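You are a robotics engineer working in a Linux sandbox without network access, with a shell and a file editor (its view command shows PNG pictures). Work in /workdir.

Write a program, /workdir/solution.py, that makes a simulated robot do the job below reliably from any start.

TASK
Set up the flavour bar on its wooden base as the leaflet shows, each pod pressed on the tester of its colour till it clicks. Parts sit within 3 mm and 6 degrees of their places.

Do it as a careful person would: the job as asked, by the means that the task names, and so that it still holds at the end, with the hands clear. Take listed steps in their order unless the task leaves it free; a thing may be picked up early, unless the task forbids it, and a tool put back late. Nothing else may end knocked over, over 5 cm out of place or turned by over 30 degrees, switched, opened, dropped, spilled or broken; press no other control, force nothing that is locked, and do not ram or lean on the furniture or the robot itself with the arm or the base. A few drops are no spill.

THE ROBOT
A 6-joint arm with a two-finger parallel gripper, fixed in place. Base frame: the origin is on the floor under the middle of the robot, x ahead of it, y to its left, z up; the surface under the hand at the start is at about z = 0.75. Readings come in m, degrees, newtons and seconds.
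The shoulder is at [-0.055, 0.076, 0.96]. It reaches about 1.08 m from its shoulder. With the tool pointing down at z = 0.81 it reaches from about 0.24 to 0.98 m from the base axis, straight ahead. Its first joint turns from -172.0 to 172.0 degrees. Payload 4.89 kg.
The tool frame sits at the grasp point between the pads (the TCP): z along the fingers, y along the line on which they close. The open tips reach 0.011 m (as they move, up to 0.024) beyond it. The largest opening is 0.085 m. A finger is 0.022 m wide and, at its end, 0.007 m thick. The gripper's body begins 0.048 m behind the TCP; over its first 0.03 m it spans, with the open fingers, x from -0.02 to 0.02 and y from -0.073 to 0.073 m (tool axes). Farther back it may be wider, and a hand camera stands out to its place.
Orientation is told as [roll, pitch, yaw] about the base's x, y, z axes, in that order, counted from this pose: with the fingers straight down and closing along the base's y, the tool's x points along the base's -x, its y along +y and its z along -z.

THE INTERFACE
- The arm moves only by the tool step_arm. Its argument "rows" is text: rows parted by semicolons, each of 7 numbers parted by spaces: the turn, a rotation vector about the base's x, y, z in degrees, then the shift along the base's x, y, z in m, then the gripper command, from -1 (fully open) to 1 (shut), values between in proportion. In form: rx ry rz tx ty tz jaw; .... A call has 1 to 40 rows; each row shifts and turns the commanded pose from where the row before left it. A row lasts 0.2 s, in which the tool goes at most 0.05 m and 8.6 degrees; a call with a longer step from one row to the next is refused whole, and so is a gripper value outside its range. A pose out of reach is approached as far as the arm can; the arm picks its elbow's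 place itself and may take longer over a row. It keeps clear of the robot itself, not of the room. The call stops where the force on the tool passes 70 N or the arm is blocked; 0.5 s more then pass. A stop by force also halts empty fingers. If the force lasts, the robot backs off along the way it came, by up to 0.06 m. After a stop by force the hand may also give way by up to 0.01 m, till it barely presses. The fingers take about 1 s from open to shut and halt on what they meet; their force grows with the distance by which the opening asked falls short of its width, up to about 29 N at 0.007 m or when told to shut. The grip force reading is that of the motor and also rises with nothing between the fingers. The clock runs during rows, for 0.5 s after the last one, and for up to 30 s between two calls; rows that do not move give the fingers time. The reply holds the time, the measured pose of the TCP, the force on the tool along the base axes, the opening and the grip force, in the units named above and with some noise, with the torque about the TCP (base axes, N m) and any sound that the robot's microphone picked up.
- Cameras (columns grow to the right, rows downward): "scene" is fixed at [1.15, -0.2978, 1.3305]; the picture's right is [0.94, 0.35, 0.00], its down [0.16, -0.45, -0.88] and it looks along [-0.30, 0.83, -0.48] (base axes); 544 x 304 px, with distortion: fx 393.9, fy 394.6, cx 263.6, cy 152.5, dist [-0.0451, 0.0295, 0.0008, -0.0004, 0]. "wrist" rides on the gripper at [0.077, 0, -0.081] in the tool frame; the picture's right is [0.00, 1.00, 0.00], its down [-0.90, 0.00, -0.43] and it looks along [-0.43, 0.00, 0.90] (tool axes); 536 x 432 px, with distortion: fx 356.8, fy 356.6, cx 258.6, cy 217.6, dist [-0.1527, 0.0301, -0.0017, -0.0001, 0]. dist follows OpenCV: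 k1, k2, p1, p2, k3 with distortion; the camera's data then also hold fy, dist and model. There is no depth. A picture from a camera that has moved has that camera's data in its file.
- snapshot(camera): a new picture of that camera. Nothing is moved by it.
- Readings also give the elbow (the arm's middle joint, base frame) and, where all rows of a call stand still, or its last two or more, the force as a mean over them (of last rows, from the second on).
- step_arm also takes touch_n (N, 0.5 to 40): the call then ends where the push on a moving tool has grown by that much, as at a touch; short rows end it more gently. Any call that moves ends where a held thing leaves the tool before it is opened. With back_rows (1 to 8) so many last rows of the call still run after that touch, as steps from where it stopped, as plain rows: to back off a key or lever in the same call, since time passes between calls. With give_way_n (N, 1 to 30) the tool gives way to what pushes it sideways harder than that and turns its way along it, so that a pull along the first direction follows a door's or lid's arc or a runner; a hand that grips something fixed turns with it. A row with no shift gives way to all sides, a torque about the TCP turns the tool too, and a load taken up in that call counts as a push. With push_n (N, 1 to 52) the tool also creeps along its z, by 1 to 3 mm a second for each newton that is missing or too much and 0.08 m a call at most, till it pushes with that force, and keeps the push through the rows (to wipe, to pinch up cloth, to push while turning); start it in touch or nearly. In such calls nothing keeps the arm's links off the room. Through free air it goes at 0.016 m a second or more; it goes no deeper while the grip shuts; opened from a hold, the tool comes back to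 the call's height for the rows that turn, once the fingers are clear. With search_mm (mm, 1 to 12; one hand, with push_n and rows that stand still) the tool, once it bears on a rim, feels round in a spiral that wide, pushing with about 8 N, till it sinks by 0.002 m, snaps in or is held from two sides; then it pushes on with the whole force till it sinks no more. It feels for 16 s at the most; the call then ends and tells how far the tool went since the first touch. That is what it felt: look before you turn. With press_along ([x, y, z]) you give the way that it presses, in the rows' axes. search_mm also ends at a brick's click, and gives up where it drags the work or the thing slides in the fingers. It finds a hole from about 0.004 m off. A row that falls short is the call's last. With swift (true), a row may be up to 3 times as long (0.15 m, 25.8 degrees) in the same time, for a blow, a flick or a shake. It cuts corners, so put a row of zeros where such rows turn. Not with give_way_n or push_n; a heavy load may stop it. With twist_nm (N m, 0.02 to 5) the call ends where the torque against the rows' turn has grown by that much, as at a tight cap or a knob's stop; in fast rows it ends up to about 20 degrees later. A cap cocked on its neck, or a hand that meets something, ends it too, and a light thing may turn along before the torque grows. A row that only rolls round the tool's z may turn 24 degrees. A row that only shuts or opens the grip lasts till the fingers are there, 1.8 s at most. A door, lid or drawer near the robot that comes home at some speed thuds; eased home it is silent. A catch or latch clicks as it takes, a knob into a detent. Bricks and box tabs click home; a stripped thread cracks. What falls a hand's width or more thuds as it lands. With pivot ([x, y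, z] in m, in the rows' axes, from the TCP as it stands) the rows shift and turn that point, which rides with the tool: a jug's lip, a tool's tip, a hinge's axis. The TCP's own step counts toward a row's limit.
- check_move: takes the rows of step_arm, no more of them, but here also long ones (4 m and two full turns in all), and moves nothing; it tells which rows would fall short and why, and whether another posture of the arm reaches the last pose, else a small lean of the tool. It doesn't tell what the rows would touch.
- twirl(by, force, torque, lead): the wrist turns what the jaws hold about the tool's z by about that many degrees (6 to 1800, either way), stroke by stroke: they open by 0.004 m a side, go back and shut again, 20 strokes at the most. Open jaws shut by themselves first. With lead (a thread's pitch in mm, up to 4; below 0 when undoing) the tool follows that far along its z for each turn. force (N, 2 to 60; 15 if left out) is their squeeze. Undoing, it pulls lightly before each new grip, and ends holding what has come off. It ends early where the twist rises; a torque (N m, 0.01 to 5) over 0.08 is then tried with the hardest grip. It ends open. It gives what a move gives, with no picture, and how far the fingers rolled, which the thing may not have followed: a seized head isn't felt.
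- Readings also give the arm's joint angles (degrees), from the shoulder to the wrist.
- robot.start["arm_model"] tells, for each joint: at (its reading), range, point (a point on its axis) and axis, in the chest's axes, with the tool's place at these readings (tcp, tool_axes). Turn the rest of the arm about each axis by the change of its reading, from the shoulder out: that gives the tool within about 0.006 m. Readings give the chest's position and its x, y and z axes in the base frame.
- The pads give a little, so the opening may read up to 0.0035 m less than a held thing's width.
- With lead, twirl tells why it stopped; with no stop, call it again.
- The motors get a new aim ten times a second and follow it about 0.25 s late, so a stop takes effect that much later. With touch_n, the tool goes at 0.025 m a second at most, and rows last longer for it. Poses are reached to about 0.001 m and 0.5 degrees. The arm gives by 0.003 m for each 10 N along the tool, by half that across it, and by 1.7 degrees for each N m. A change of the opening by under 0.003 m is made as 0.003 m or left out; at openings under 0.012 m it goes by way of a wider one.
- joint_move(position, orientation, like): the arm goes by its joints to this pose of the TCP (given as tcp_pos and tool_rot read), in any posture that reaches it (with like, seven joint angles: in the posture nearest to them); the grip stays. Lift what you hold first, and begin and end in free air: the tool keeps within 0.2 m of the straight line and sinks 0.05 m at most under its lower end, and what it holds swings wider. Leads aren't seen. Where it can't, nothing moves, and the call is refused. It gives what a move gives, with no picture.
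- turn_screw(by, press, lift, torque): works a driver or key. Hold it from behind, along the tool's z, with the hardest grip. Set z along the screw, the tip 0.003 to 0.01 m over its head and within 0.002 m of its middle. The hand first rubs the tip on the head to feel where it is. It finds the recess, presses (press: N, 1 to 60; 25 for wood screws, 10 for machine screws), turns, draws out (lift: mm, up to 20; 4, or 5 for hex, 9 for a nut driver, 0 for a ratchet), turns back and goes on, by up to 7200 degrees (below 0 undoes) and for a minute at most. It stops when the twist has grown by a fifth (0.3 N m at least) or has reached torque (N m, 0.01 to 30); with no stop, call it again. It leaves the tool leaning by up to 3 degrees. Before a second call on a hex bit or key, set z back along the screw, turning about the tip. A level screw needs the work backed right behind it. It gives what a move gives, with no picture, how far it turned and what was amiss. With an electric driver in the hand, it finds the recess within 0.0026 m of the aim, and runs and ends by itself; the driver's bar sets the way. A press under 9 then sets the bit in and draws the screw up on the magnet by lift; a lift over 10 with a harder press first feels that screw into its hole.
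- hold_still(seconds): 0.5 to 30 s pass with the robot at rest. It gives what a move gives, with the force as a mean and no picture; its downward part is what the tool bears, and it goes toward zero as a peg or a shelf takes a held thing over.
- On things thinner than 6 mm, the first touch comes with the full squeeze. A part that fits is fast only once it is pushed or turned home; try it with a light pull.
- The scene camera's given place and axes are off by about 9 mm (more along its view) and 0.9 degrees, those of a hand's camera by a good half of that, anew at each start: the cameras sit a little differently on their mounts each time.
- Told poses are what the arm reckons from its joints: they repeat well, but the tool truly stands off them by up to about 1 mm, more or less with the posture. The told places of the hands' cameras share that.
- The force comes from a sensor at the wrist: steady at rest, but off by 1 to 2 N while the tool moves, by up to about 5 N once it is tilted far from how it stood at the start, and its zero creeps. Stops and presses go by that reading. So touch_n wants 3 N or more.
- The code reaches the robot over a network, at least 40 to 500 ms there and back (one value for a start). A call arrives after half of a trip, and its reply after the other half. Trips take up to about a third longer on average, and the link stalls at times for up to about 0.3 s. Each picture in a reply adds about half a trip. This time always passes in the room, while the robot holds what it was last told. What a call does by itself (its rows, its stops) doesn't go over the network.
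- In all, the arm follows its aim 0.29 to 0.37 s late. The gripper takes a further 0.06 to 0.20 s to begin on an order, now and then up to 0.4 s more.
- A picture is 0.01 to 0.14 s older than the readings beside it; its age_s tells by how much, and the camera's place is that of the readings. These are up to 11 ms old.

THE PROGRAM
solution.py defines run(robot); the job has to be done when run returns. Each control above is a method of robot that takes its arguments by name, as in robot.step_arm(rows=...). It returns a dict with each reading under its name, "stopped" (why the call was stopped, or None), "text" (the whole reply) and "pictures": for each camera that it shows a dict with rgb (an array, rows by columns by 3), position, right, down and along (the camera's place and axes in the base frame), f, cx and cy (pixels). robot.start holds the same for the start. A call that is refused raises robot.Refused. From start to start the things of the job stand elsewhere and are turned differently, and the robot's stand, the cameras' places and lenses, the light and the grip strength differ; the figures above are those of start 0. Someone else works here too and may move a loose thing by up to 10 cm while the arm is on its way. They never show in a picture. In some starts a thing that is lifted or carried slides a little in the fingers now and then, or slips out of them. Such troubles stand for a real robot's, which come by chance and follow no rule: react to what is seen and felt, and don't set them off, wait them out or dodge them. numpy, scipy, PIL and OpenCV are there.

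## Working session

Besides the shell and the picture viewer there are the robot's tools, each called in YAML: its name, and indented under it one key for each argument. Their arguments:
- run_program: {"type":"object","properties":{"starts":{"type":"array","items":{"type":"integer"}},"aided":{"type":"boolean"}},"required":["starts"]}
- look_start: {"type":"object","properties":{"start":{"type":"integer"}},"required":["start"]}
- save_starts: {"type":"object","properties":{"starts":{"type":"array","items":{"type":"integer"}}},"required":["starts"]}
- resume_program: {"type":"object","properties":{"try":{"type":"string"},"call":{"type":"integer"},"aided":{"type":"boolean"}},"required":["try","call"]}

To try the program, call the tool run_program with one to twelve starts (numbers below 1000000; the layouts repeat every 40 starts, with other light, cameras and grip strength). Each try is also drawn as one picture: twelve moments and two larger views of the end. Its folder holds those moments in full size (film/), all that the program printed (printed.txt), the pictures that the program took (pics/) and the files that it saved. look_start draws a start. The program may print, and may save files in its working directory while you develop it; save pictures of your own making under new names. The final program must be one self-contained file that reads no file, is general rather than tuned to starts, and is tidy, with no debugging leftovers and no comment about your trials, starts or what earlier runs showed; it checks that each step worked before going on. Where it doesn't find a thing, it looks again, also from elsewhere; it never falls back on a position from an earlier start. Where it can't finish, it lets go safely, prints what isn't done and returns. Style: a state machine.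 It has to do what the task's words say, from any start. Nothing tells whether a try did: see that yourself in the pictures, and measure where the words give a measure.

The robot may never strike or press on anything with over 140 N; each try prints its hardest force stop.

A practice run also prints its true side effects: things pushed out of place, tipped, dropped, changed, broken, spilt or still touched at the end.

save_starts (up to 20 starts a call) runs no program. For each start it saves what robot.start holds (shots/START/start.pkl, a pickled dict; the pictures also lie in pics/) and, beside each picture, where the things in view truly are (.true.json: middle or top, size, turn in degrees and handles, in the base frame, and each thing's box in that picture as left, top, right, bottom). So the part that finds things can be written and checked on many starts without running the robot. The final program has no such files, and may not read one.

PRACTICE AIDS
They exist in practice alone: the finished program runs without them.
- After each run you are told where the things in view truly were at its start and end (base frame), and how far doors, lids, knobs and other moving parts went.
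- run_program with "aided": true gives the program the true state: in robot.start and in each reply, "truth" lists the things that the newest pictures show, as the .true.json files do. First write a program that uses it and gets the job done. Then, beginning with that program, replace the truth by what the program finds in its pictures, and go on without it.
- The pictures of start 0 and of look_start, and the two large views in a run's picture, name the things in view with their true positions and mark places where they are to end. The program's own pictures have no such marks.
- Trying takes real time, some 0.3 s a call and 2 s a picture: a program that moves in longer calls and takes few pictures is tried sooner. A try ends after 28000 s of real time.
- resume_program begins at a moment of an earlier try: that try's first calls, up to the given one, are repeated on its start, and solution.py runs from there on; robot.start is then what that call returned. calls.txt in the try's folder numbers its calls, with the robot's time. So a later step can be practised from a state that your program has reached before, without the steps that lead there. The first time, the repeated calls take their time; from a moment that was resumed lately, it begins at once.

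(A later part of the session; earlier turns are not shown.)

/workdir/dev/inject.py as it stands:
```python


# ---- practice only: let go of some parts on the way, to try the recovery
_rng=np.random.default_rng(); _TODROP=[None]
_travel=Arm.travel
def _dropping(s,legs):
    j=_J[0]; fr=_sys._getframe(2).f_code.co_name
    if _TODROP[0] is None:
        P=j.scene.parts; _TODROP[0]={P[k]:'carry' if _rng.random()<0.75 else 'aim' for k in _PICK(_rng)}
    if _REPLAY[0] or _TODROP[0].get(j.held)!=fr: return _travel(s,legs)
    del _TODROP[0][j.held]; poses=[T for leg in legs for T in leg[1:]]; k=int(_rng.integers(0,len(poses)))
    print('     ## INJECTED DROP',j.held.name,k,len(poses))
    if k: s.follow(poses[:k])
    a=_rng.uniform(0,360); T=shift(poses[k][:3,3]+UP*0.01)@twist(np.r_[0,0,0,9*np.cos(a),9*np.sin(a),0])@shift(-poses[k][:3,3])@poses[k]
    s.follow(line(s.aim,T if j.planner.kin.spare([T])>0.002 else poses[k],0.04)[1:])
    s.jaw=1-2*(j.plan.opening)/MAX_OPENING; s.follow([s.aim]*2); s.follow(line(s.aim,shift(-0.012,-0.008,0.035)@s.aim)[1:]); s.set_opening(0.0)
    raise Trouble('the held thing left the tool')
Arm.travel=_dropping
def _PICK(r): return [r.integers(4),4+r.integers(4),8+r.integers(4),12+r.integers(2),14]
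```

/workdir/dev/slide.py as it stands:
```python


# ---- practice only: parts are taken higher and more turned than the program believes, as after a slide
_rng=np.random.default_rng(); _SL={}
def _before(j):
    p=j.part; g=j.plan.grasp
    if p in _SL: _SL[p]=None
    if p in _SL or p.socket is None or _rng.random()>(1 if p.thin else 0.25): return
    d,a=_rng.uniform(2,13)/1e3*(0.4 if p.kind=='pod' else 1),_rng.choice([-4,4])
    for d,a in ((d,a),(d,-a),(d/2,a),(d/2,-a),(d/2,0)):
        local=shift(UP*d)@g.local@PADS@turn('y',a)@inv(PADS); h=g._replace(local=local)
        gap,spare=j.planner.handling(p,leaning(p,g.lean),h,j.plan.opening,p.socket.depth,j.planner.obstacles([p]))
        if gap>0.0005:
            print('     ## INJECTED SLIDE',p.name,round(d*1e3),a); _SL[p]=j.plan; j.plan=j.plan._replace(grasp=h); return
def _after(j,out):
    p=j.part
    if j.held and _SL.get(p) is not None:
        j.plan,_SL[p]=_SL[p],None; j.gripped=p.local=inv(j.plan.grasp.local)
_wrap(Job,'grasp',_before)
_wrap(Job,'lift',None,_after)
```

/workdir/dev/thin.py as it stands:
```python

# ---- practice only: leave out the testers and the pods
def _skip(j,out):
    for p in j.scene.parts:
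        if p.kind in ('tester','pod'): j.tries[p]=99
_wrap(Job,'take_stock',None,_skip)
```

```bash
cd /workdir; wc -l src/*.py; cat build.sh; cat src/p2_plan.py
```

```text
   291 src/p1_model.py
   387 src/p2_plan.py
   462 src/p3a_vision.py
   246 src/p3x_finder.py
   254 src/p4_scene.py
    81 src/p5_arm.py
   764 src/p6_job.py
  2485 total
#!/bin/bash
cd /workdir; cat src/p*.py > sol.py; cp sol.py solution.py
[ -n "$1" ] && cat dev/tail.py >> solution.py
[ "$1" = inject ] && cat dev/inject.py >> solution.py
[ "$1" = slide ] && cat dev/slide.py >> solution.py
[ "$1" = thin ] && cat dev/slide.py dev/thin.py >> solution.py
exit 0
# ------------------------------------------------------------------ planning

Grasp = namedtuple("Grasp", "cost local width lean")  # local: the tool in the part's frame
Plan = namedtuple("Plan", "grasp opening goal cost")
Nudge = namedtuple("Nudge", "tool travel pressing")


class Goal(namedtuple("Goal", "holder socket local depth cost")):
    """A place for a part in the holder's frame (the room's if None), depth deep in a hole."""

    @property
    def pose(self):
        return self.local if self.holder is None else self.holder.pose @ self.local


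HOVER = 0.011
STAND_OFF = 0.022
DRAG = 0.025
LEAST_OPENING = 0.0125
TIP_UP = 25  # how far a perched header is tipped up, so that the wrist stays well above the table
GRIP_DEPTH = {"plate": 0.02, "tester": 0.026, "pod": 0.0135, "post": 0.03, "header": 0.018}


def line(A, B, step=0.012):
    """Poses on the straight way from A to B, both included."""
    d = B[:3, 3] - A[:3, 3]
    spin = untwist(B @ inv(A))[3:]
    n = int(max(1, np.ceil(np.linalg.norm(d) / step), np.ceil(np.linalg.norm(spin) / 5)))
    return [shift(A[:3, 3] + d * k / n) @ twist(np.r_[0, 0, 0, spin * k / n]) @ shift(-A[:3, 3]) @ A
            for k in range(n + 1)]


def to_coords(T):
    """A tool pose as position, tilt and yaw; the yaw is unwrapped to suit the last joint."""
    z = T[:3, 2]
    tilt = unit(np.cross(-UP, z)) * tilt_of(-z)
    level = twist(np.r_[0, 0, 0, -tilt]) @ T @ DOWN_TOOL
    ahead = np.degrees(np.arctan2(T[1, 3], T[0, 3])) - 8
    yaw = ahead + (np.degrees(np.arctan2(level[1, 0], level[0, 0])) - ahead + 180) % 360 - 180
    return np.r_[T[:3, 3], tilt[:2], yaw]


def from_coords(c):
    return twist(np.r_[c[:5], 0]) @ turn("z", c[5]) @ DOWN_TOOL


def stride(a, b, step=0.04, angle=8.0):
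    """How many steps the way between two sets of coordinates takes."""
    return max(np.linalg.norm(b[:3] - a[:3]) / step,
               (np.linalg.norm(b[3:5] - a[3:5]) + abs(b[5] - a[5])) / angle)


def sweep(a, b, step=0.04, angle=8.0):
    n = int(max(1, np.ceil(stride(a, b, step, angle))))
    return [from_coords(a + (b - a) * k / n) for k in range(n + 1)]


def upright(part, lean=(0, 0, 0)):
    """The pose of a part stood upright in its socket, or tipped within the socket's play."""
    foot = shift(0, 0, 0.006 - part.size[2] / 2)
    spot = shift((part.local @ foot)[:3, 3]) @ turn("z", heading(part.local[:3, 0]))
    return part.holder.pose @ spot @ twist(np.r_[0, 0, 0, lean]) @ inv(foot)


def leaning(part, lean):
    """The pose in which a part is taken. A perched header is pinched aslant, and tips up as it is lifted."""
    if perched(part.pose):
        pinched = shift(0, 0, (part.size[2] - GRIP_DEPTH[part.kind]) / 2)
        return shift(0.003 * UP) @ part.pose @ pinched @ twist(np.r_[0, 0, 0, lean]) @ inv(pinched)
    return upright(part, lean) if any(lean) else part.pose


def perched(T):
    """Whether a pose is that of the header lying across the tops of the posts."""
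    return T[2, 3] > TABLE_Z + 0.15 and abs(T[2, 1]) > 0.9


def lies_flat(part):
    return part.thin and abs(part.pose[2, :3]).argmax() == 1 and not perched(part.pose)


def opening_for(width, wide=False):
    return max(width + (0.012 if wide else 0.006), LEAST_OPENING)


def floor_under(part, T):
    return min(part.lowest(T), TABLE_Z + MAT) - 0.004


def way_up(T):
    """The direction in which a part at a pose is lifted off or set in."""
    return T[:3, 2] if T[2, 2] > 0.99 else UP


def way_out(tool):
    """The direction in which the open hand comes to a part and leaves it."""
    return UP if abs(tool[2, 1]) < 0.5 else -tool[:3, 2]


def grasps(part):
    """All ways to take the part as it stands or lies; a thick part that leans is taken for both."""
    if perched(part.pose):
        return grasps_from(part, 2, 1)
    upward = part.pose[2, :3]
    return [g for k in range(3) if abs(upward[k]) >= (abs(upward).max() if part.thin else 0.5)
            for g in grasps_from(part, k, np.sign(upward[k]))]


def grasps_from(part, vertical, end):
    """The ways to take the part from one end of one of its axes."""
    up = np.eye(3)[vertical] * end
    stands, flat = vertical == 2, lies_flat(part)
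    pad = np.stack(np.meshgrid(np.linspace(-0.01, 0.01, 11), np.arange(0.001, 0.037, 0.002)), -1)
    found = []
    for closing in {0, 1, 2} - {vertical}:
        width = part.size[closing]
        in_a_row = part.kind == "plate" and closing == 0 and part.socket is not None
        if width > 0.07 or in_a_row:
            continue
        lengthwise = 3 - vertical - closing
        along = np.eye(3)[lengthwise]
        face = part.boxes[-1] if closing == 2 else part.boxes[0]
        length, height = face.size[lengthwise], face.size[vertical]
        room = length / 2 - (0.008 if stands else 0.005 if flat else 0.001)
        offsets = np.linspace(-room, room, 15 if length > 0.1 else 9 if part.socket else 5) if room > 0.005 else [0.0]
        full = GRIP_DEPTH[part.kind] if stands else min(0.02, (height + part.size[vertical]) / 2 - 0.001)
        depths, leans = [0.001] if flat else [full] if part.socket else [full, full - 0.002, 0.6 * full], [0]
        if perched(part.pose):
            depths, leans = [full], [-TIP_UP * np.sign(part.pose[2, 1])]
        elif part.socket and closing == 1:
            leans = [0, -2, 2, -3, 3] + [-4, 4] * (part.kind == "header")
        thin_side = closing == 1 and part.kind in ("tester", "pod", "post")
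        for depth, pitch, offset in itertools.product(depths, range(-70, 71, 5 if length > 0.1 else 10), offsets):
            pitch = pitch + (0 if stands or abs(pitch) < 25 else 5 * np.sign(pitch))
            s, c = np.sin(np.radians(pitch)), np.cos(np.radians(pitch))
            z = s * along - c * up
            sink = depth - 0.011 * abs(s) * (not stands or part.kind == "pod")
            bite = min(sink, height / 2) if not stands else sink / 2
            lead = np.clip(0.022 * s, -0.0075, 0.0075) if flat else min(bite * s / c, 0.012 * s, key=abs)
            tip = face.centre + up * (height / 2 - sink) + along * (offset + lead)
            tip[closing] = 0.0
            points = tip + pad[..., :1] * (c * along + s * up) - pad[..., 1:] * z - face.centre
            area = ((abs(points @ along) < length / 2) & (abs(points @ up) < height / 2)).sum() * 4.0
            most = min(length, 0.022) * min(full, height) * 1e6
            if area < 0.3 * most and not flat:
                continue
            for side, lean in itertools.product((1, -1), leans):
                y = np.eye(3)[closing] * side
                G = shift(tip - z * tip_reach(width))
                G[:3, :3] = np.c_[np.cross(y, z), y, z]
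                cost = (12 * abs(offset) + 1.5 * max(0, 1 - area / most) + 0.1 * lean ** 2 * bool(part.socket) + 4 * (1 - depth / depths[0])
                        + 1.0 * thin_side + 0.5 * (closing == 2))
                found.append(Grasp(cost, G, width, tuple(along * lean)))
    return found


def wander(a, b, free):
    """A winding route between two sets of coordinates, grown in free steps from either end, or None."""
    random = np.random.default_rng(0)
    trees = [[a]], [[b]]
    for k in range(500):
        own, other = trees[k % 2], trees[1 - k % 2]
        aim = a + (b - a) * random.random(6)
        aim = aim * np.r_[1, 1, 1, [random.random()] * 2, 1] + random.normal((0, 0, 0.08, 0, 0, 0), (0.1, 0.1, 0.1, 15, 15, 35))
        route = min(own, key=lambda r: stride(r[-1], aim))
        step = route[-1] + (aim - route[-1]) * min(1.0, random.uniform(0.5, 3) / stride(route[-1], aim))
        if free(route[-1], step):
            own.append(route + [step])
            back = min(other, key=lambda r: stride(r[-1], step))
            if free(step, back[-1]):
                whole = own[-1] + back[::-1]
                route = [0]
                while route[-1] < len(whole) - 1:
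                    i = route[-1]
                    route.append(next(j for j in range(len(whole) - 1, i, -1) if j == i + 1 or free(whole[i], whole[j])))
                return [whole[i] for i in route][::-1 if k % 2 else 1]
    return None


class Planner:
    """Chooses grasps, views and paths that the arm can reach and that touch nothing."""

    def __init__(self, kinematics, things):
        self.kin, self.things = kinematics, things

    def obstacles(self, without=()):
        return stack([s for t in self.things if t.known and not any(t.rides_on(w) for w in without)
                      for s in t.solids()])

    def gaps(self, tools, opening, obstacles, load=(), floor=TABLE_Z + MAT):
        """The clearance of hand, load and arm at each of the tool poses; the fingertips may go down to floor."""
        tools = np.asarray(tools)
        local, half = stack(hand_solids(opening) + list(load))
        boxes = tools[:, None] @ local
        low = boxes[..., 2, 3] - (abs(boxes[..., 2, :3]) * half).sum(-1) - TABLE_Z - MAT
        low[:, 8:11] -= 0.02
        low[:, :4] += TABLE_Z + MAT - floor
        near = box_gaps(boxes.reshape(-1, 4, 4), np.tile(half, (len(tools), 1)), *obstacles).reshape(low.shape)
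        _, _, chain, radii = self.kin.posture(tools)
        B, b_half = obstacles
        inside = (chain[:, :, None, None] - B[:, None, :3, 3]) @ B[:, :3, :3]
        distance = np.linalg.norm(np.maximum(abs(inside[..., 0, :]) - b_half, 0), axis=-1).min(-1, initial=1.0)
        return np.c_[low, near, np.minimum(distance, chain[..., 2] - TABLE_Z - 0.05) - radii].min(1)

    def gap(self, tools, opening, obstacles, load=(), floor=TABLE_Z + MAT):
        return self.gaps(tools, opening, obstacles, load, floor).min()

    def path(self, start, goal, opening, held=None, slack=0.0):
        """Legs (runs of poses) from start to goal, or None. The held part may hang off by slack."""
        obstacles = self.obstacles([held] if held else [])
        load = [(T, half + (slack, 0, slack)) for T, half in held.solids(held.local)] if held else ()
        a, b = to_coords(start), to_coords(goal)
        ends = [self.gap([T], opening, obstacles, load) for T in (start, goal)]
        if ends[1] < -0.001:
            return None
        reach = min(self.kin.spare([start]), self.kin.spare([goal]), 0.003) - 0.0005
        tried = {}

        def free(p, q, wanted=0.02):
            key = (p.tobytes(), q.tobytes(), wanted)
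            if key not in tried:
                tools = np.array(sweep(p, q, 0.012, 4))
                need = np.full(len(tools), wanted)
                for end, room in zip((start, goal), ends):
                    away = np.linalg.norm(tools[:, :3, 3] - end[:3, 3], axis=1)
                    need = np.minimum(need, room - 0.002 + 12.5 * wanted * np.maximum(away - 0.04, 0))
                levels = np.floor(need / 0.003).astype(int)
                tried[key] = self.kin.spare(tools) > reach and all(
                    self.gap(tools[levels == k], opening, obstacles, load) > need[levels == k].min()
                    for k in np.unique(levels))
            return tried[key]

        def vias(c):
            inward = -unit(np.r_[c[:2] - self.kin.shoulder[:2], 0])
            moves = [UP * rise + inward * back
                     for rise in (0.02, 0.05, 0.09, 0.14, 0.2) for back in (0, 0.03, 0.08, 0.16)]
            moves += [inward * back + np.cross(UP, inward) * aside + UP * rise
                      for back in (0.08, 0.2) for aside in (-0.08, 0, 0.08) for rise in (0, 0.03, 0.1)]
            return [c] + [c + np.r_[m, 0, 0, 0] for m in moves]

        def length(route):
            return sum(stride(p, q) + 2 * (p is not q) for p, q in zip(route, route[1:]))

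        if not free(a, b):
            firsts = [p for p in vias(a) if p is a or free(a, p)]
            lasts = [q for q in vias(b) if q is b or free(q, b)]
            routes = sorted(([a, p, q, b] for p in firsts for q in lasts), key=length)
            route = next((r for r in routes[:150] + routes[150::12] if free(r[1], r[2])), None)
            route = route or wander(a, b, lambda p, q: free(p, q, 0.012))
        else:
            route = [a, b]
        return route and [sweep(p, q) for p, q in zip(route, route[1:]) if p is not q]

    def views(self, target, distance, opening, held, yaws, pitches):
        """Tool poses, in order of merit, from which the hand camera sees a point."""
        obstacles = self.obstacles([held] if held else [])
        load = held.solids(held.local) if held else ()
        ahead = np.degrees(np.arctan2(target[1], target[0]))
        for more, pitch, yaw in itertools.product((0, 0.04, 0.08, 0.14), pitches, yaws):
            T = turn("z", ahead + yaw) @ turn("y", pitch) @ DOWN_TOOL
            ray = unit(CAMERA_ALONG + (0.12, 0, 0))
            T[:3, 3] = target - T[:3, :3] @ (CAMERA_AT + ray * (distance + more))
            if self.kin.spare([T]) > 0.01 and self.gap([T], opening, obstacles, load) > 0.025:
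                yield T

    def stand_off(self, part, T, tool, opening):
        """How far the open hand must back away to be well clear of the part at pose T."""
        local, half = stack(hand_solids(opening)[:2])
        out = way_out(tool)
        tips = tool @ local
        nearest = (tips[:, :3, 3] @ out - (abs(out @ tips[:, :3, :3]) * half).sum(-1)).min()
        return T[:3, 3] @ out + abs(out @ T[:3, :3]) @ part.size / 2 - nearest + STAND_OFF

    def handling(self, part, T, grasp, opening, depth, obstacles):
        """The clearance and the spare reach of the hand at a part, down to it and up from it."""
        tool = T @ grasp.local
        out = way_out(tool)
        away = shift(out * self.stand_off(part, T, tool, opening)) @ tool
        lifted = shift(way_up(T) * (depth + HOVER + 0.004)) @ tool
        spare = self.kin.spare([tool, away, lifted])
        if spare < 0.001:
            return -1.0, spare
        floor = floor_under(part, T)
        run = line(tool, away)
        palm, palm_half = stack(hand_solids(opening)[6:])
        return min(self.gap(run, opening, obstacles, floor=floor),
                   self.gap(line(tool, lifted), grasp.width, obstacles, floor=floor),
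                   box_gaps(tool @ palm[2:], palm_half[2:], *stack(part.solids(T))).min()), spare

    def plan(self, part, goals, barred=()):
        """The best grasp with which the part can be taken and set at one of the goals."""
        obstacles = self.obstacles([part])
        depth = part.socket.depth if part.socket else 0.0
        usable = [g for g in grasps(part)
                  if not any(np.less(apart(g.local, b.local), (0.006, 15)).all() for b in barred)]
        if not usable or not goals:
            return None
        leans = {lean: leaning(part, lean) for lean in {g.lean for g in usable}}
        local = np.array([g.local for g in usable])

        def posture_cost(tools):
            spare, roll, _, _ = self.kin.posture(tools)
            tilt = np.degrees(np.arccos(np.clip(-tools[:, 2, 2], -1, 1)))
            cost = (tilt / 45) ** 2 + 0.01 * tilt + 0.3 * (roll / 150) ** 4
            return np.where((spare < 0.001) | (abs(roll) > self.kin.roll_limit - 4) | (tilt > 95), np.inf, cost)

        def blocked(tools, chosen, T):
            """A quick test of many grasps at once."""
            result, widths = ~chosen, np.array([g.width for g in usable])
            for width in set(widths[chosen]):
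                k = chosen & (widths == width)
                result[k] = self.gaps(tools[k], opening_for(width), obstacles, floor=floor_under(part, T)) < 0.001
            return result

        tools = np.array([leans[g.lean] for g in usable]) @ local
        taking = [g.cost for g in usable] + posture_cost(tools)
        taking[blocked(tools, np.isfinite(taking), part.pose)] = np.inf
        costs = np.array([taking + posture_cost(goal.pose @ local) + goal.cost for goal in goals])
        best, best_cost, picks, shut, tested = None, np.inf, {}, {}, Counter()
        for j, k in zip(*np.unravel_index(np.argsort(costs, axis=None), costs.shape)):
            if costs[j, k] >= best_cost:
                break
            grasp, goal = usable[k], goals[j]
            tested[j] += 1
            if tested[j] == 4:
                shut[j] = blocked(goal.pose @ local, costs[j] < best_cost, goal.pose)
            if j in shut and shut[j][k]:
                continue
            for wide in (True, False):
                opening = opening_for(grasp.width, wide) + 0.02 * perched(part.pose)
                if (k, wide) not in picks:
                    picks[k, wide] = self.handling(part, leans[grasp.lean], grasp, opening, depth, obstacles)
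                gap, spare = picks[k, wide]
                if gap > 0.001:
                    gap, spare = np.minimum((gap, spare), self.handling(
                        part, goal.pose, grasp, opening, goal.depth, obstacles))
                cost = costs[j, k] + 0.4 * (not wide) + 400 * max(0, 0.005 - gap) + 200 * max(0, 0.01 - spare)
                if gap > 0.001 and cost < best_cost:
                    best, best_cost = Plan(grasp, opening, goal, cost), cost
        return best

    def pushing(self, part, spot, axis, travel):
        """A pose of the shut fingertips on a spot of the part, free to go on by travel."""
        obstacles = self.obstacles([part])
        inward = unit(np.r_[spot[:2] - self.kin.shoulder[:2], 0])
        upright = turn(unit(np.cross(UP, axis)), tilt_of(axis))
        own_yaw = np.degrees(np.arctan2(part.pose[1, 0], part.pose[0, 0]))
        ahead = np.degrees(np.arctan2(spot[1], spot[0]))
        yaws = sorted(own_yaw + np.arange(0, 360, 45), key=lambda a: (a - own_yaw) % 90 * 9 + abs((a - ahead + 180) % 360 - 180))
        for tilt, yaw in itertools.product((0, 4, 8, 15), yaws):
            T = shift(spot) @ turn(np.cross(inward, UP), tilt) @ upright @ turn("z", yaw) @ DOWN_TOOL
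            T = T @ shift(0, 0, -tip_reach(0))
            run = line(shift(axis * STAND_OFF / 2) @ T, T) + line(T, shift(travel) @ T)
            if self.kin.spare(run) > 0.004 and self.gap(run, 0.0, obstacles, floor=TABLE_Z - MAT) > 0.002:
                return T
        return None

    def drags(self, part):
        """Level shifts that take a loose part away from its neighbours, the best first."""
        obstacles = self.obstacles([part])

        def room(move):
            return box_gaps(*stack(part.solids(shift(move + UP * MAT) @ part.pose)), *obstacles).min()

        moves = [apply(turn("z", a), (DRAG, 0, 0)) for a in range(0, 360, 15)]
        free = [m for m in moves if min(room(m * k) for k in (0.15, 0.3, 0.6)) > room(0 * m) - 0.0005]
        return sorted(free, key=lambda m: -room(m))

    def nudges(self, part):
        """Ways to shift a loose part with the shut fingertips: pressing on its top, and pushing from behind."""
        body, half = part.solids()[0]
        middle, upward, longest = body[:3, 3], abs(body[2, :3]).argmax(), half.argmax()
        top = middle + body[:3, upward] * np.sign(body[2, upward]) * half[upward]
        tall = abs(body[2, :3]) @ half * 2
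        from_above, from_behind = [], []
        for move in self.drags(part):
            way = unit(move)
            if upward != 2 and half[upward] < 0.015:
                ahead = 0.6 * half[longest] * body[:3, longest] * np.sign(way @ body[:3, longest])
                tools = (self.pushing(part, spot, UP, move) for spot in (top, top + ahead))
                from_above += [Nudge(tool, move, True) for tool in tools if tool is not None][:1]
            if tall > 0.008:
                behind = middle - way * ((half / (abs(way @ body[:3, :3]) + 1e-9)).min() + 0.018)
                behind[2] = part.lowest() + max(0.005, 0.3 * tall)
                tool = self.pushing(part, behind, UP, move + way * 0.008)
                from_behind += [Nudge(tool, move + way * 0.008, False)] * (tool is not None)
        return [ways for ways in (from_above, from_behind) if ways]
```

```bash
cd /workdir; cat src/p5_arm.py; cat /tmp/c.py
```

```text
# ------------------------------------------------------------------ moving


class Trouble(Exception):
    """A step did not go as planned."""


class Arm:
    """Sends rows to the robot and keeps count of the pose that it has been told."""

    def __init__(self, robot):
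        self.robot, self.reply = robot, robot.start
        self.aim, self.jaw = self.pose, 1 - 2 * self.opening / MAX_OPENING
        self.heard = ""

    @property
    def pose(self):
        T = shift(np.array(self.reply["tcp_pos"], float))
        T[:3, :3] = Rotation.from_euler("xyz", self.reply["tool_rot"], degrees=True).as_matrix()
        return T @ DOWN_TOOL

    @property
    def opening(self):
        return max(0.0, self.reply["gripper_width"])

    def follow(self, poses, **options):
        """Go through the poses, one a row. True if the call ran to its end."""
        for first in range(0, len(poses), 40):
            rows = []
            for T in poses[first:first + 40]:
                rows.append(np.r_[untwist(T @ inv(self.aim))[3:], T[:3, 3] - self.aim[:3, 3], np.clip(self.jaw, -1, 1)])
                self.aim = rigid(T)
            text = ";".join(" ".join(f"{v:.6f}" for v in row) for row in rows)
            self.reply = self.robot.step_arm(rows=text, **options)
            self.heard += " " + str(self.reply.get("heard", ""))
            if self.reply["stopped"] or any(key.startswith("out of reach") for key in self.reply):
                self.aim = self.pose
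                return False
        return True

    def settle(self):
        """In free air the arm stands where it was told: correct the count by the reading."""
        error = untwist(inv(self.aim) @ self.pose)
        lost = np.linalg.norm(error[:3]) > 0.002 or np.linalg.norm(error[3:]) > 1
        self.aim = self.aim @ twist(error * (1.0 if lost else 0.3))

    def travel(self, legs):
        poses = [T for leg in legs for T in leg[1:] + leg[-1:]]
        if not self.follow(poses):
            raise Trouble(self.reply["stopped"] or "a pose was out of reach")
        if np.linalg.norm(self.reply["contact_force"]) > 10:
            raise Trouble("the hand has met something on its way")
        self.settle()

    def glide(self, goal, step=0.012):
        self.travel([line(self.aim, goal, step)])

    def feel(self, goal, force, step=0.003):
        """Go straight on until the goal or a touch. True at a touch."""
        start = self.aim
        if self.follow(line(start, goal, step)[1:], touch_n=force):
            return False
        way = unit(goal[:3, 3] - start[:3, 3])
        if self.reply["stopped"] and "as much as was asked" in self.reply["stopped"]:
            self.aim = shift(way * (way @ (self.pose[:3, 3] - start[:3, 3]))) @ start
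        return True

    def push(self, poses, force, direction):
        """Go through the poses while pressing along a direction."""
        self.follow(poses, push_n=force, press_along=[float(v) for v in direction])
        self.aim = self.pose

    def set_opening(self, opening):
        self.jaw = 1 - 2 * opening / MAX_OPENING
        self.follow([self.aim])

    def snapshot(self, lens):
        picture = self.robot.snapshot(camera="wrist")["pictures"]["wrist"]
        return View(picture, lens, self.pose, self.opening)


import sys; sys.path[:0]=['/workdir','/workdir/dev']
import sol as S, pickle, numpy as np, re
np.set_printoptions(suppress=True,precision=2,linewidth=200)
for s in (17,12):
    out=pickle.load(open(f'runs/032_start{s}/probe.pkl','rb')); kin=S.Kinematics(pickle.load(open(f'shots/{s}/start.pkl','rb')))
    ok=np.array([o[4].startswith('every') for o in out]); sp=np.array([o[1] for o in out]); ln=np.array([o[3] for o in out])
    print(s,'model-ok',(ln>0).sum(),'of which fail',(~ok&(ln>0)).sum(),'model-bad',(ln<=0).sum(),'of which fail',(~ok&(ln<=0)).sum())
    for o,k in zip(out,ok):
        if not k and o[3]>-0.004:
            c=S.to_coords(o[0]); ch=kin.posture(o[0][None])[2][0]
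            print('  r %.2f b %.0f z %.2f tilt'%(np.hypot(*c[:2]),S.heading(c),c[2]),c[3:].round(),'sp %.3f near %.2f'%(o[1],o[2]),re.sub('out of reach.*?:','',o[4])[:75])
```

```bash
cd /workdir; cat src/p1_model.py
```

```text
"""Set up the flavour bar: plates, testers, pods, posts and header, in the leaflet's order.

The hand camera is first calibrated on the holes of the wooden base. Every thing is then
kept as a few boxes whose pose is fitted to the pictures; grasps and paths are planned
against these boxes. A state machine (Job) takes each part from look to check.
Lengths are in metres and angles in degrees; a pose is a 4 x 4 matrix.
"""
import itertools
from collections import Counter, namedtuple

import cv2
import numpy as np
from scipy.optimize import least_squares
from scipy.spatial.transform import Rotation

# ------------------------------------------------------------------ poses

UP = np.array([0.0, 0.0, 1.0])
DOWN_TOOL = np.diag([-1.0, 1.0, -1.0, 1.0])


def shift(x, y=None, z=None):
    T = np.eye(4)
    T[:3, 3] = x if y is None else (x, y, z)
    return T


def twist(v):
    """The pose made of a shift v[:3] and a rotation vector v[3:]."""
    T = shift(v[:3])
    T[:3, :3] = cv2.Rodrigues(np.radians(np.asarray(v[3:], float)))[0]
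    return T


def untwist(T):
    return np.r_[T[:3, 3], Rotation.from_matrix(T[:3, :3]).as_rotvec(degrees=True)]


def turn(axis, angle):
    axis = np.eye(3)["xyz".index(axis)] if isinstance(axis, str) else np.asarray(axis)
    return twist(np.r_[0, 0, 0, axis * angle])


def inv(T):
    U = np.eye(4)
    U[:3, :3] = T[:3, :3].T
    U[:3, 3] = -U[:3, :3] @ T[:3, 3]
    return U


def rigid(T):
    """The pose without the rounding errors that pile up in its axes."""
    U = T.copy()
    u, _, vt = np.linalg.svd(T[:3, :3])
    U[:3, :3] = u @ vt
    return U


def apply(T, points):
    return np.asarray(points) @ T[:3, :3].T + T[:3, 3]


def unit(v):
    return v / np.maximum(np.linalg.norm(v, axis=-1, keepdims=True), 1e-12)


def apart(A, B):
    """The distance and the angle between two poses."""
    v = untwist(inv(A) @ B)
    return np.linalg.norm(v[:3]), np.linalg.norm(v[3:])


def heading(direction):
    return np.degrees(np.arctan2(direction[1], direction[0]))


def tilt_of(direction):
    """The angle between a direction and straight up."""
    return np.degrees(np.arccos(np.clip(direction[2], -1, 1)))


# ------------------------------------------------------------------ the kit

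TABLE_Z = 0.75
MAT = 0.003
HOLDERS = ("base", "tester rack", "plate rack")
FLAVOURS = ("tobacco", "menthol", "vanilla", "cherry")  # the leaflet's order, from the left

Box = namedtuple("Box", "centre size look radius")
Socket = namedtuple("Socket", "kind x y z depth mouth")  # z is the height of its mouth


def box(centre, size, look, radius=0.0):
    return Box(np.array(centre) / 1000, np.array(size) / 1000, look, radius / 1000)


def sockets(kind, xs, y, depth, mouth, z=0):
    return [Socket(kind, x / 1000, y / 1000, z / 1000, depth / 1000, (mouth[0] / 1000, mouth[1] / 1000))
            for x in xs]


# The kit's sizes, in millimetres.
BASE_ROW, RACK_ROW = (-78, -26, 26, 78), (-69, -23, 23, 69)
POST_TOP = 136  # above the base
SHAPES = {
    "base": [box((0, 0, -12), (230, 110, 24), "wood")],
    "tester rack": [box((0, -1.9, -9), (189.5, 129.6, 18), "grey")],
    "plate rack": [box((0, 4.5, -9), (189.6, 152, 18), "grey")],
    "plate": [box((0, 0, 0), (39.8, 3.7, 44), "flavour", 0.3)],
    "tester": [box((0, 0, 0), (23.8, 12.9, 78), "flavour", 2.8)],
    "pod": [box((0, 0, -1.75), (23.8, 12.8, 16.5), "flavour", 1.6),
            box((0, 0, 12), (19.8, 8.9, 11), "black", 2.8),
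            box((0, 0, -13.5), (18, 7.6, 8), "black", 0.3)],
    "post": [box((0, 0, 0), (17.9, 14, 155), "metal", 0.5)],
    "header": [box((0, 0, 0), (170, 3.8, 60), "white", 0.3)],
}
SOCKETS = {
    "base": sockets("plate", BASE_ROW, -40, 12, (41.2, 5))
    + sockets("tester", BASE_ROW, -2, 17, (25.2, 14.2))
    + sockets("post", (-88, 88), 38.2, 19, (19.2, 15.2))
    + sockets("header", (0,), 38.2, 40, (171, 5), z=POST_TOP),
    "tester rack": sockets("tester", RACK_ROW, 30, 14, (25.8, 14.8))
    + sockets("pod", RACK_ROW, -37, 8, (19.6, 9.6)),
    "plate rack": sockets("plate", RACK_ROW, -51.5, 13, (41.7, 5.2))
    + sockets("post", (-45, 45), -0.3, 14, (19.9, 15.9))
    + sockets("header", (0,), 58.7, 13, (171.7, 5.2)),
    "tester": sockets("pod", (0,), 0, 8, (19, 9.3), z=39),
}


class Thing:
    """A part or a holder. Its pose is kept relative to what carries it."""

    def __init__(self, kind, flavour=None):
        self.kind, self.flavour = kind, flavour
        self.name = f"{flavour} {kind}" if flavour else kind
        self.boxes = [b._replace(look=flavour or b.look) if b.look == "flavour" else b
                      for b in SHAPES.get(kind, [])]
        self.sockets = SOCKETS.get(kind, [])
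        self.size = 2 * np.max([abs(b.centre) + b.size / 2 for b in self.boxes] + [np.zeros(3)], 0)
        self.thin = 0 < self.size[1] < 0.005
        self.holder = self.socket = self.local = None

    @property
    def known(self):
        return self.local is not None and (self.holder is None or self.holder.known)

    @property
    def pose(self):
        return self.local if self.holder is None else self.holder.pose @ self.local

    @pose.setter
    def pose(self, T):
        self.local = rigid(T if self.holder is None else inv(self.holder.pose) @ T)

    def put(self, local, holder=None, socket=None):
        self.local, self.holder, self.socket = None if local is None else rigid(local), holder, socket

    def seat(self, socket):
        """The pose, in the holder's frame, of this part when it is home in a socket."""
        return shift(socket.x, socket.y, socket.z - socket.depth + self.size[2] / 2)

    @property
    def root(self):
        return self if self.holder is None else self.holder.root

    def rides_on(self, other):
        return self is other or (self.holder is not None and self.holder.rides_on(other))

    def solids(self, T=None):
        T = self.pose if T is None else T
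        return [(T @ shift(b.centre), b.size / 2) for b in self.boxes]

    def lowest(self, T=None):
        """The height of its lowest corner."""
        return min(P[2, 3] - abs(P[2, :3]) @ half for P, half in self.solids(T))


# ------------------------------------------------------------------ the robot's body

MAX_OPENING = 0.085
PADS = shift(0, 0, 0.016)  # the point round which a held part swings
CAMERA_AT = np.array([0.077, 0.0, -0.081])
CAMERA_ALONG = unit(np.array([-0.43, 0.0, 0.903]))


def tip_reach(opening):
    """How far the fingertips stand beyond the TCP; they swing forward as they shut."""
    return np.sqrt(0.05715 ** 2 - (opening / 2 - 0.0055) ** 2) - 0.0325


def hand_solids(opening):
    """The hand as boxes in the tool frame: eight for the fingers, then the body."""
    w, e = opening / 2, tip_reach(opening)
    spans = []
    for x, y0, y1, z0, z1 in ((0.011, w, w + 0.008, e - 0.016, e),
                              (0.011, w, w + 0.013, e - 0.038, e - 0.016),
                              (0.0195, w, w + 0.028, e - 0.05, e - 0.038),
                              (0.0195, min(w, 0.012), w + 0.035, e - 0.066, e - 0.05)):
        spans += [(-x, x, y0, y1, z0, z1), (-x, x, -y1, -y0, z0, z1)]
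    half_span = 0.062 + 0.012 * opening / MAX_OPENING
    spans += [(-0.02, 0.02, -half_span, half_span, -0.095, -0.042),
              (-0.039, 0.039, -0.039, 0.039, -0.15, -0.062),
              (0.03, 0.108, -0.028, 0.028, -0.125, -0.06),  # the camera
              (-0.06, -0.03, -0.021, 0.021, -0.122, -0.075)]  # the block opposite it
    spans = np.array(spans).reshape(-1, 3, 2)
    return [(shift(s.mean(1)), (s[:, 1] - s[:, 0]) / 2) for s in spans]


def stack(solids):
    if not solids:
        return np.zeros((0, 4, 4)), np.zeros((0, 3))
    return np.array([s[0] for s in solids]), np.array([s[1] for s in solids])


def box_gaps(A, a_half, B, b_half, far=0.04):
    """For each box of one set, the least gap to any box of another (by separating axes)."""
    least = np.full(len(A), far)
    extent_a = np.einsum("nij,nj->ni", abs(A[:, :3, :3]), a_half)
    extent_b = np.einsum("nij,nj->ni", abs(B[:, :3, :3]), b_half)
    rough = abs(A[:, None, :3, 3] - B[None, :, :3, 3]) - extent_a[:, None] - extent_b[None]
    i, j = np.nonzero(rough.max(-1) < far)
    Ra, Rb = A[i, :3, :3].transpose(0, 2, 1), B[j, :3, :3].transpose(0, 2, 1)
    crossed = np.cross(Ra[:, :, None], Rb[:, None]).reshape(-1, 9, 3)
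    axes = unit(np.concatenate([Ra, Rb, crossed], 1))
    gaps = (abs(axes @ (A[i, :3, 3] - B[j, :3, 3])[..., None])
            - abs(axes @ A[i, :3, :3]) @ a_half[i][..., None]
            - abs(axes @ B[j, :3, :3]) @ b_half[j][..., None])
    np.minimum.at(least, i, gaps[..., 0].max(1))
    return least


class Kinematics:
    """The arm's posture for tool poses, from the link lengths in the robot's own model."""

    def __init__(self, start):
        model, chest = start["arm_model"], np.array(start["chest position"])
        points, axes = np.array(model["point"]) + chest, np.array(model["axis"])
        tcp = np.array(model["tcp"]) + chest

        def across(v, axis):
            return np.linalg.norm(np.cross(v, axis))

        self.shoulder = points[0]
        self.upper = across(points[3] - points[1], axes[1])
        self.fore = across(points[4] - points[3], axes[1])
        self.tool = abs((tcp - points[5]) @ axes[6])
        wrist = tcp - self.tool * axes[6]
        self.side = (wrist - self.shoulder) @ axes[1]
        self.link = across(wrist - points[4], axes[1])
        self.roll_limit = model["range"][6][1] - 4

    def posture(self, tools):
        """For each pose: the reach to spare, the last joint's angle and points along the arm."""
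        z = tools[:, :3, 2]
        wrist = tools[:, :3, 3] - self.tool * z
        w = wrist - self.shoulder
        radius = np.maximum(np.hypot(w[:, 0], w[:, 1]), self.side + 1e-3)
        q = np.arctan2(w[:, 1], w[:, 0]) - np.arcsin(self.side / radius)
        left = np.stack([-np.sin(q), np.cos(q), 0 * q], -1)
        across = np.cross(z, left)
        link = unit(across)
        knuckle = wrist - self.link * link
        forearm_end = knuckle - self.side * left
        span = forearm_end - self.shoulder
        d = np.linalg.norm(span, axis=1)
        sideways = (z * left).sum(1)  # the wrist folds onto itself one way, and loses a freedom the other
        x = -tools[:, :3, 0]
        roll = np.degrees(np.arctan2(-(np.cross(x, link) * z).sum(1), (x * link).sum(1)))
        along = (d ** 2 + self.upper ** 2 - self.fore ** 2) / (2 * d)
        rise = np.sqrt(np.maximum(self.upper ** 2 - along ** 2, 0))
        elbow = self.shoulder + unit(span) * along[:, None] + np.cross(unit(span), left) * rise[:, None]
        ahead = np.cross(elbow - self.shoulder, left)[:, 2]
        nearest = np.min([np.hypot(*point[:, :2].T) for point in (wrist, knuckle, forearm_end)], 0)
        off_body = np.minimum(ahead + 0.27 * self.upper, nearest - 0.28)
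        spare = np.min([self.upper + self.fore - d, d - 0.25, off_body,
                        0.2 * (0.83 + sideways), 0.2 * (0.96 - sideways)], 0)
        chain = [wrist + 0.08 * z, wrist + 0.04 * z, wrist, knuckle + 0.05 * link, knuckle,
                 knuckle - 0.045 * link, knuckle - 0.07 * left, forearm_end, forearm_end - 0.03 * left]
        chain += [forearm_end + (elbow - forearm_end) * k for k in np.arange(0.15, 1, 0.14)]
        radii = np.array([0.045] * 2 + [0.055] * 7 + [0.045] * 7)
        return spare, roll, np.stack(chain, 1), radii

    def spare(self, tools):
        """The least reach to spare along a run of poses; below zero it can't be followed."""
        spare, roll, _, _ = self.posture(np.asarray(tools))
        if abs(roll).max() > self.roll_limit or abs(np.diff(roll)).max(initial=0) > 90:
            return -1.0
        return spare.min()
```

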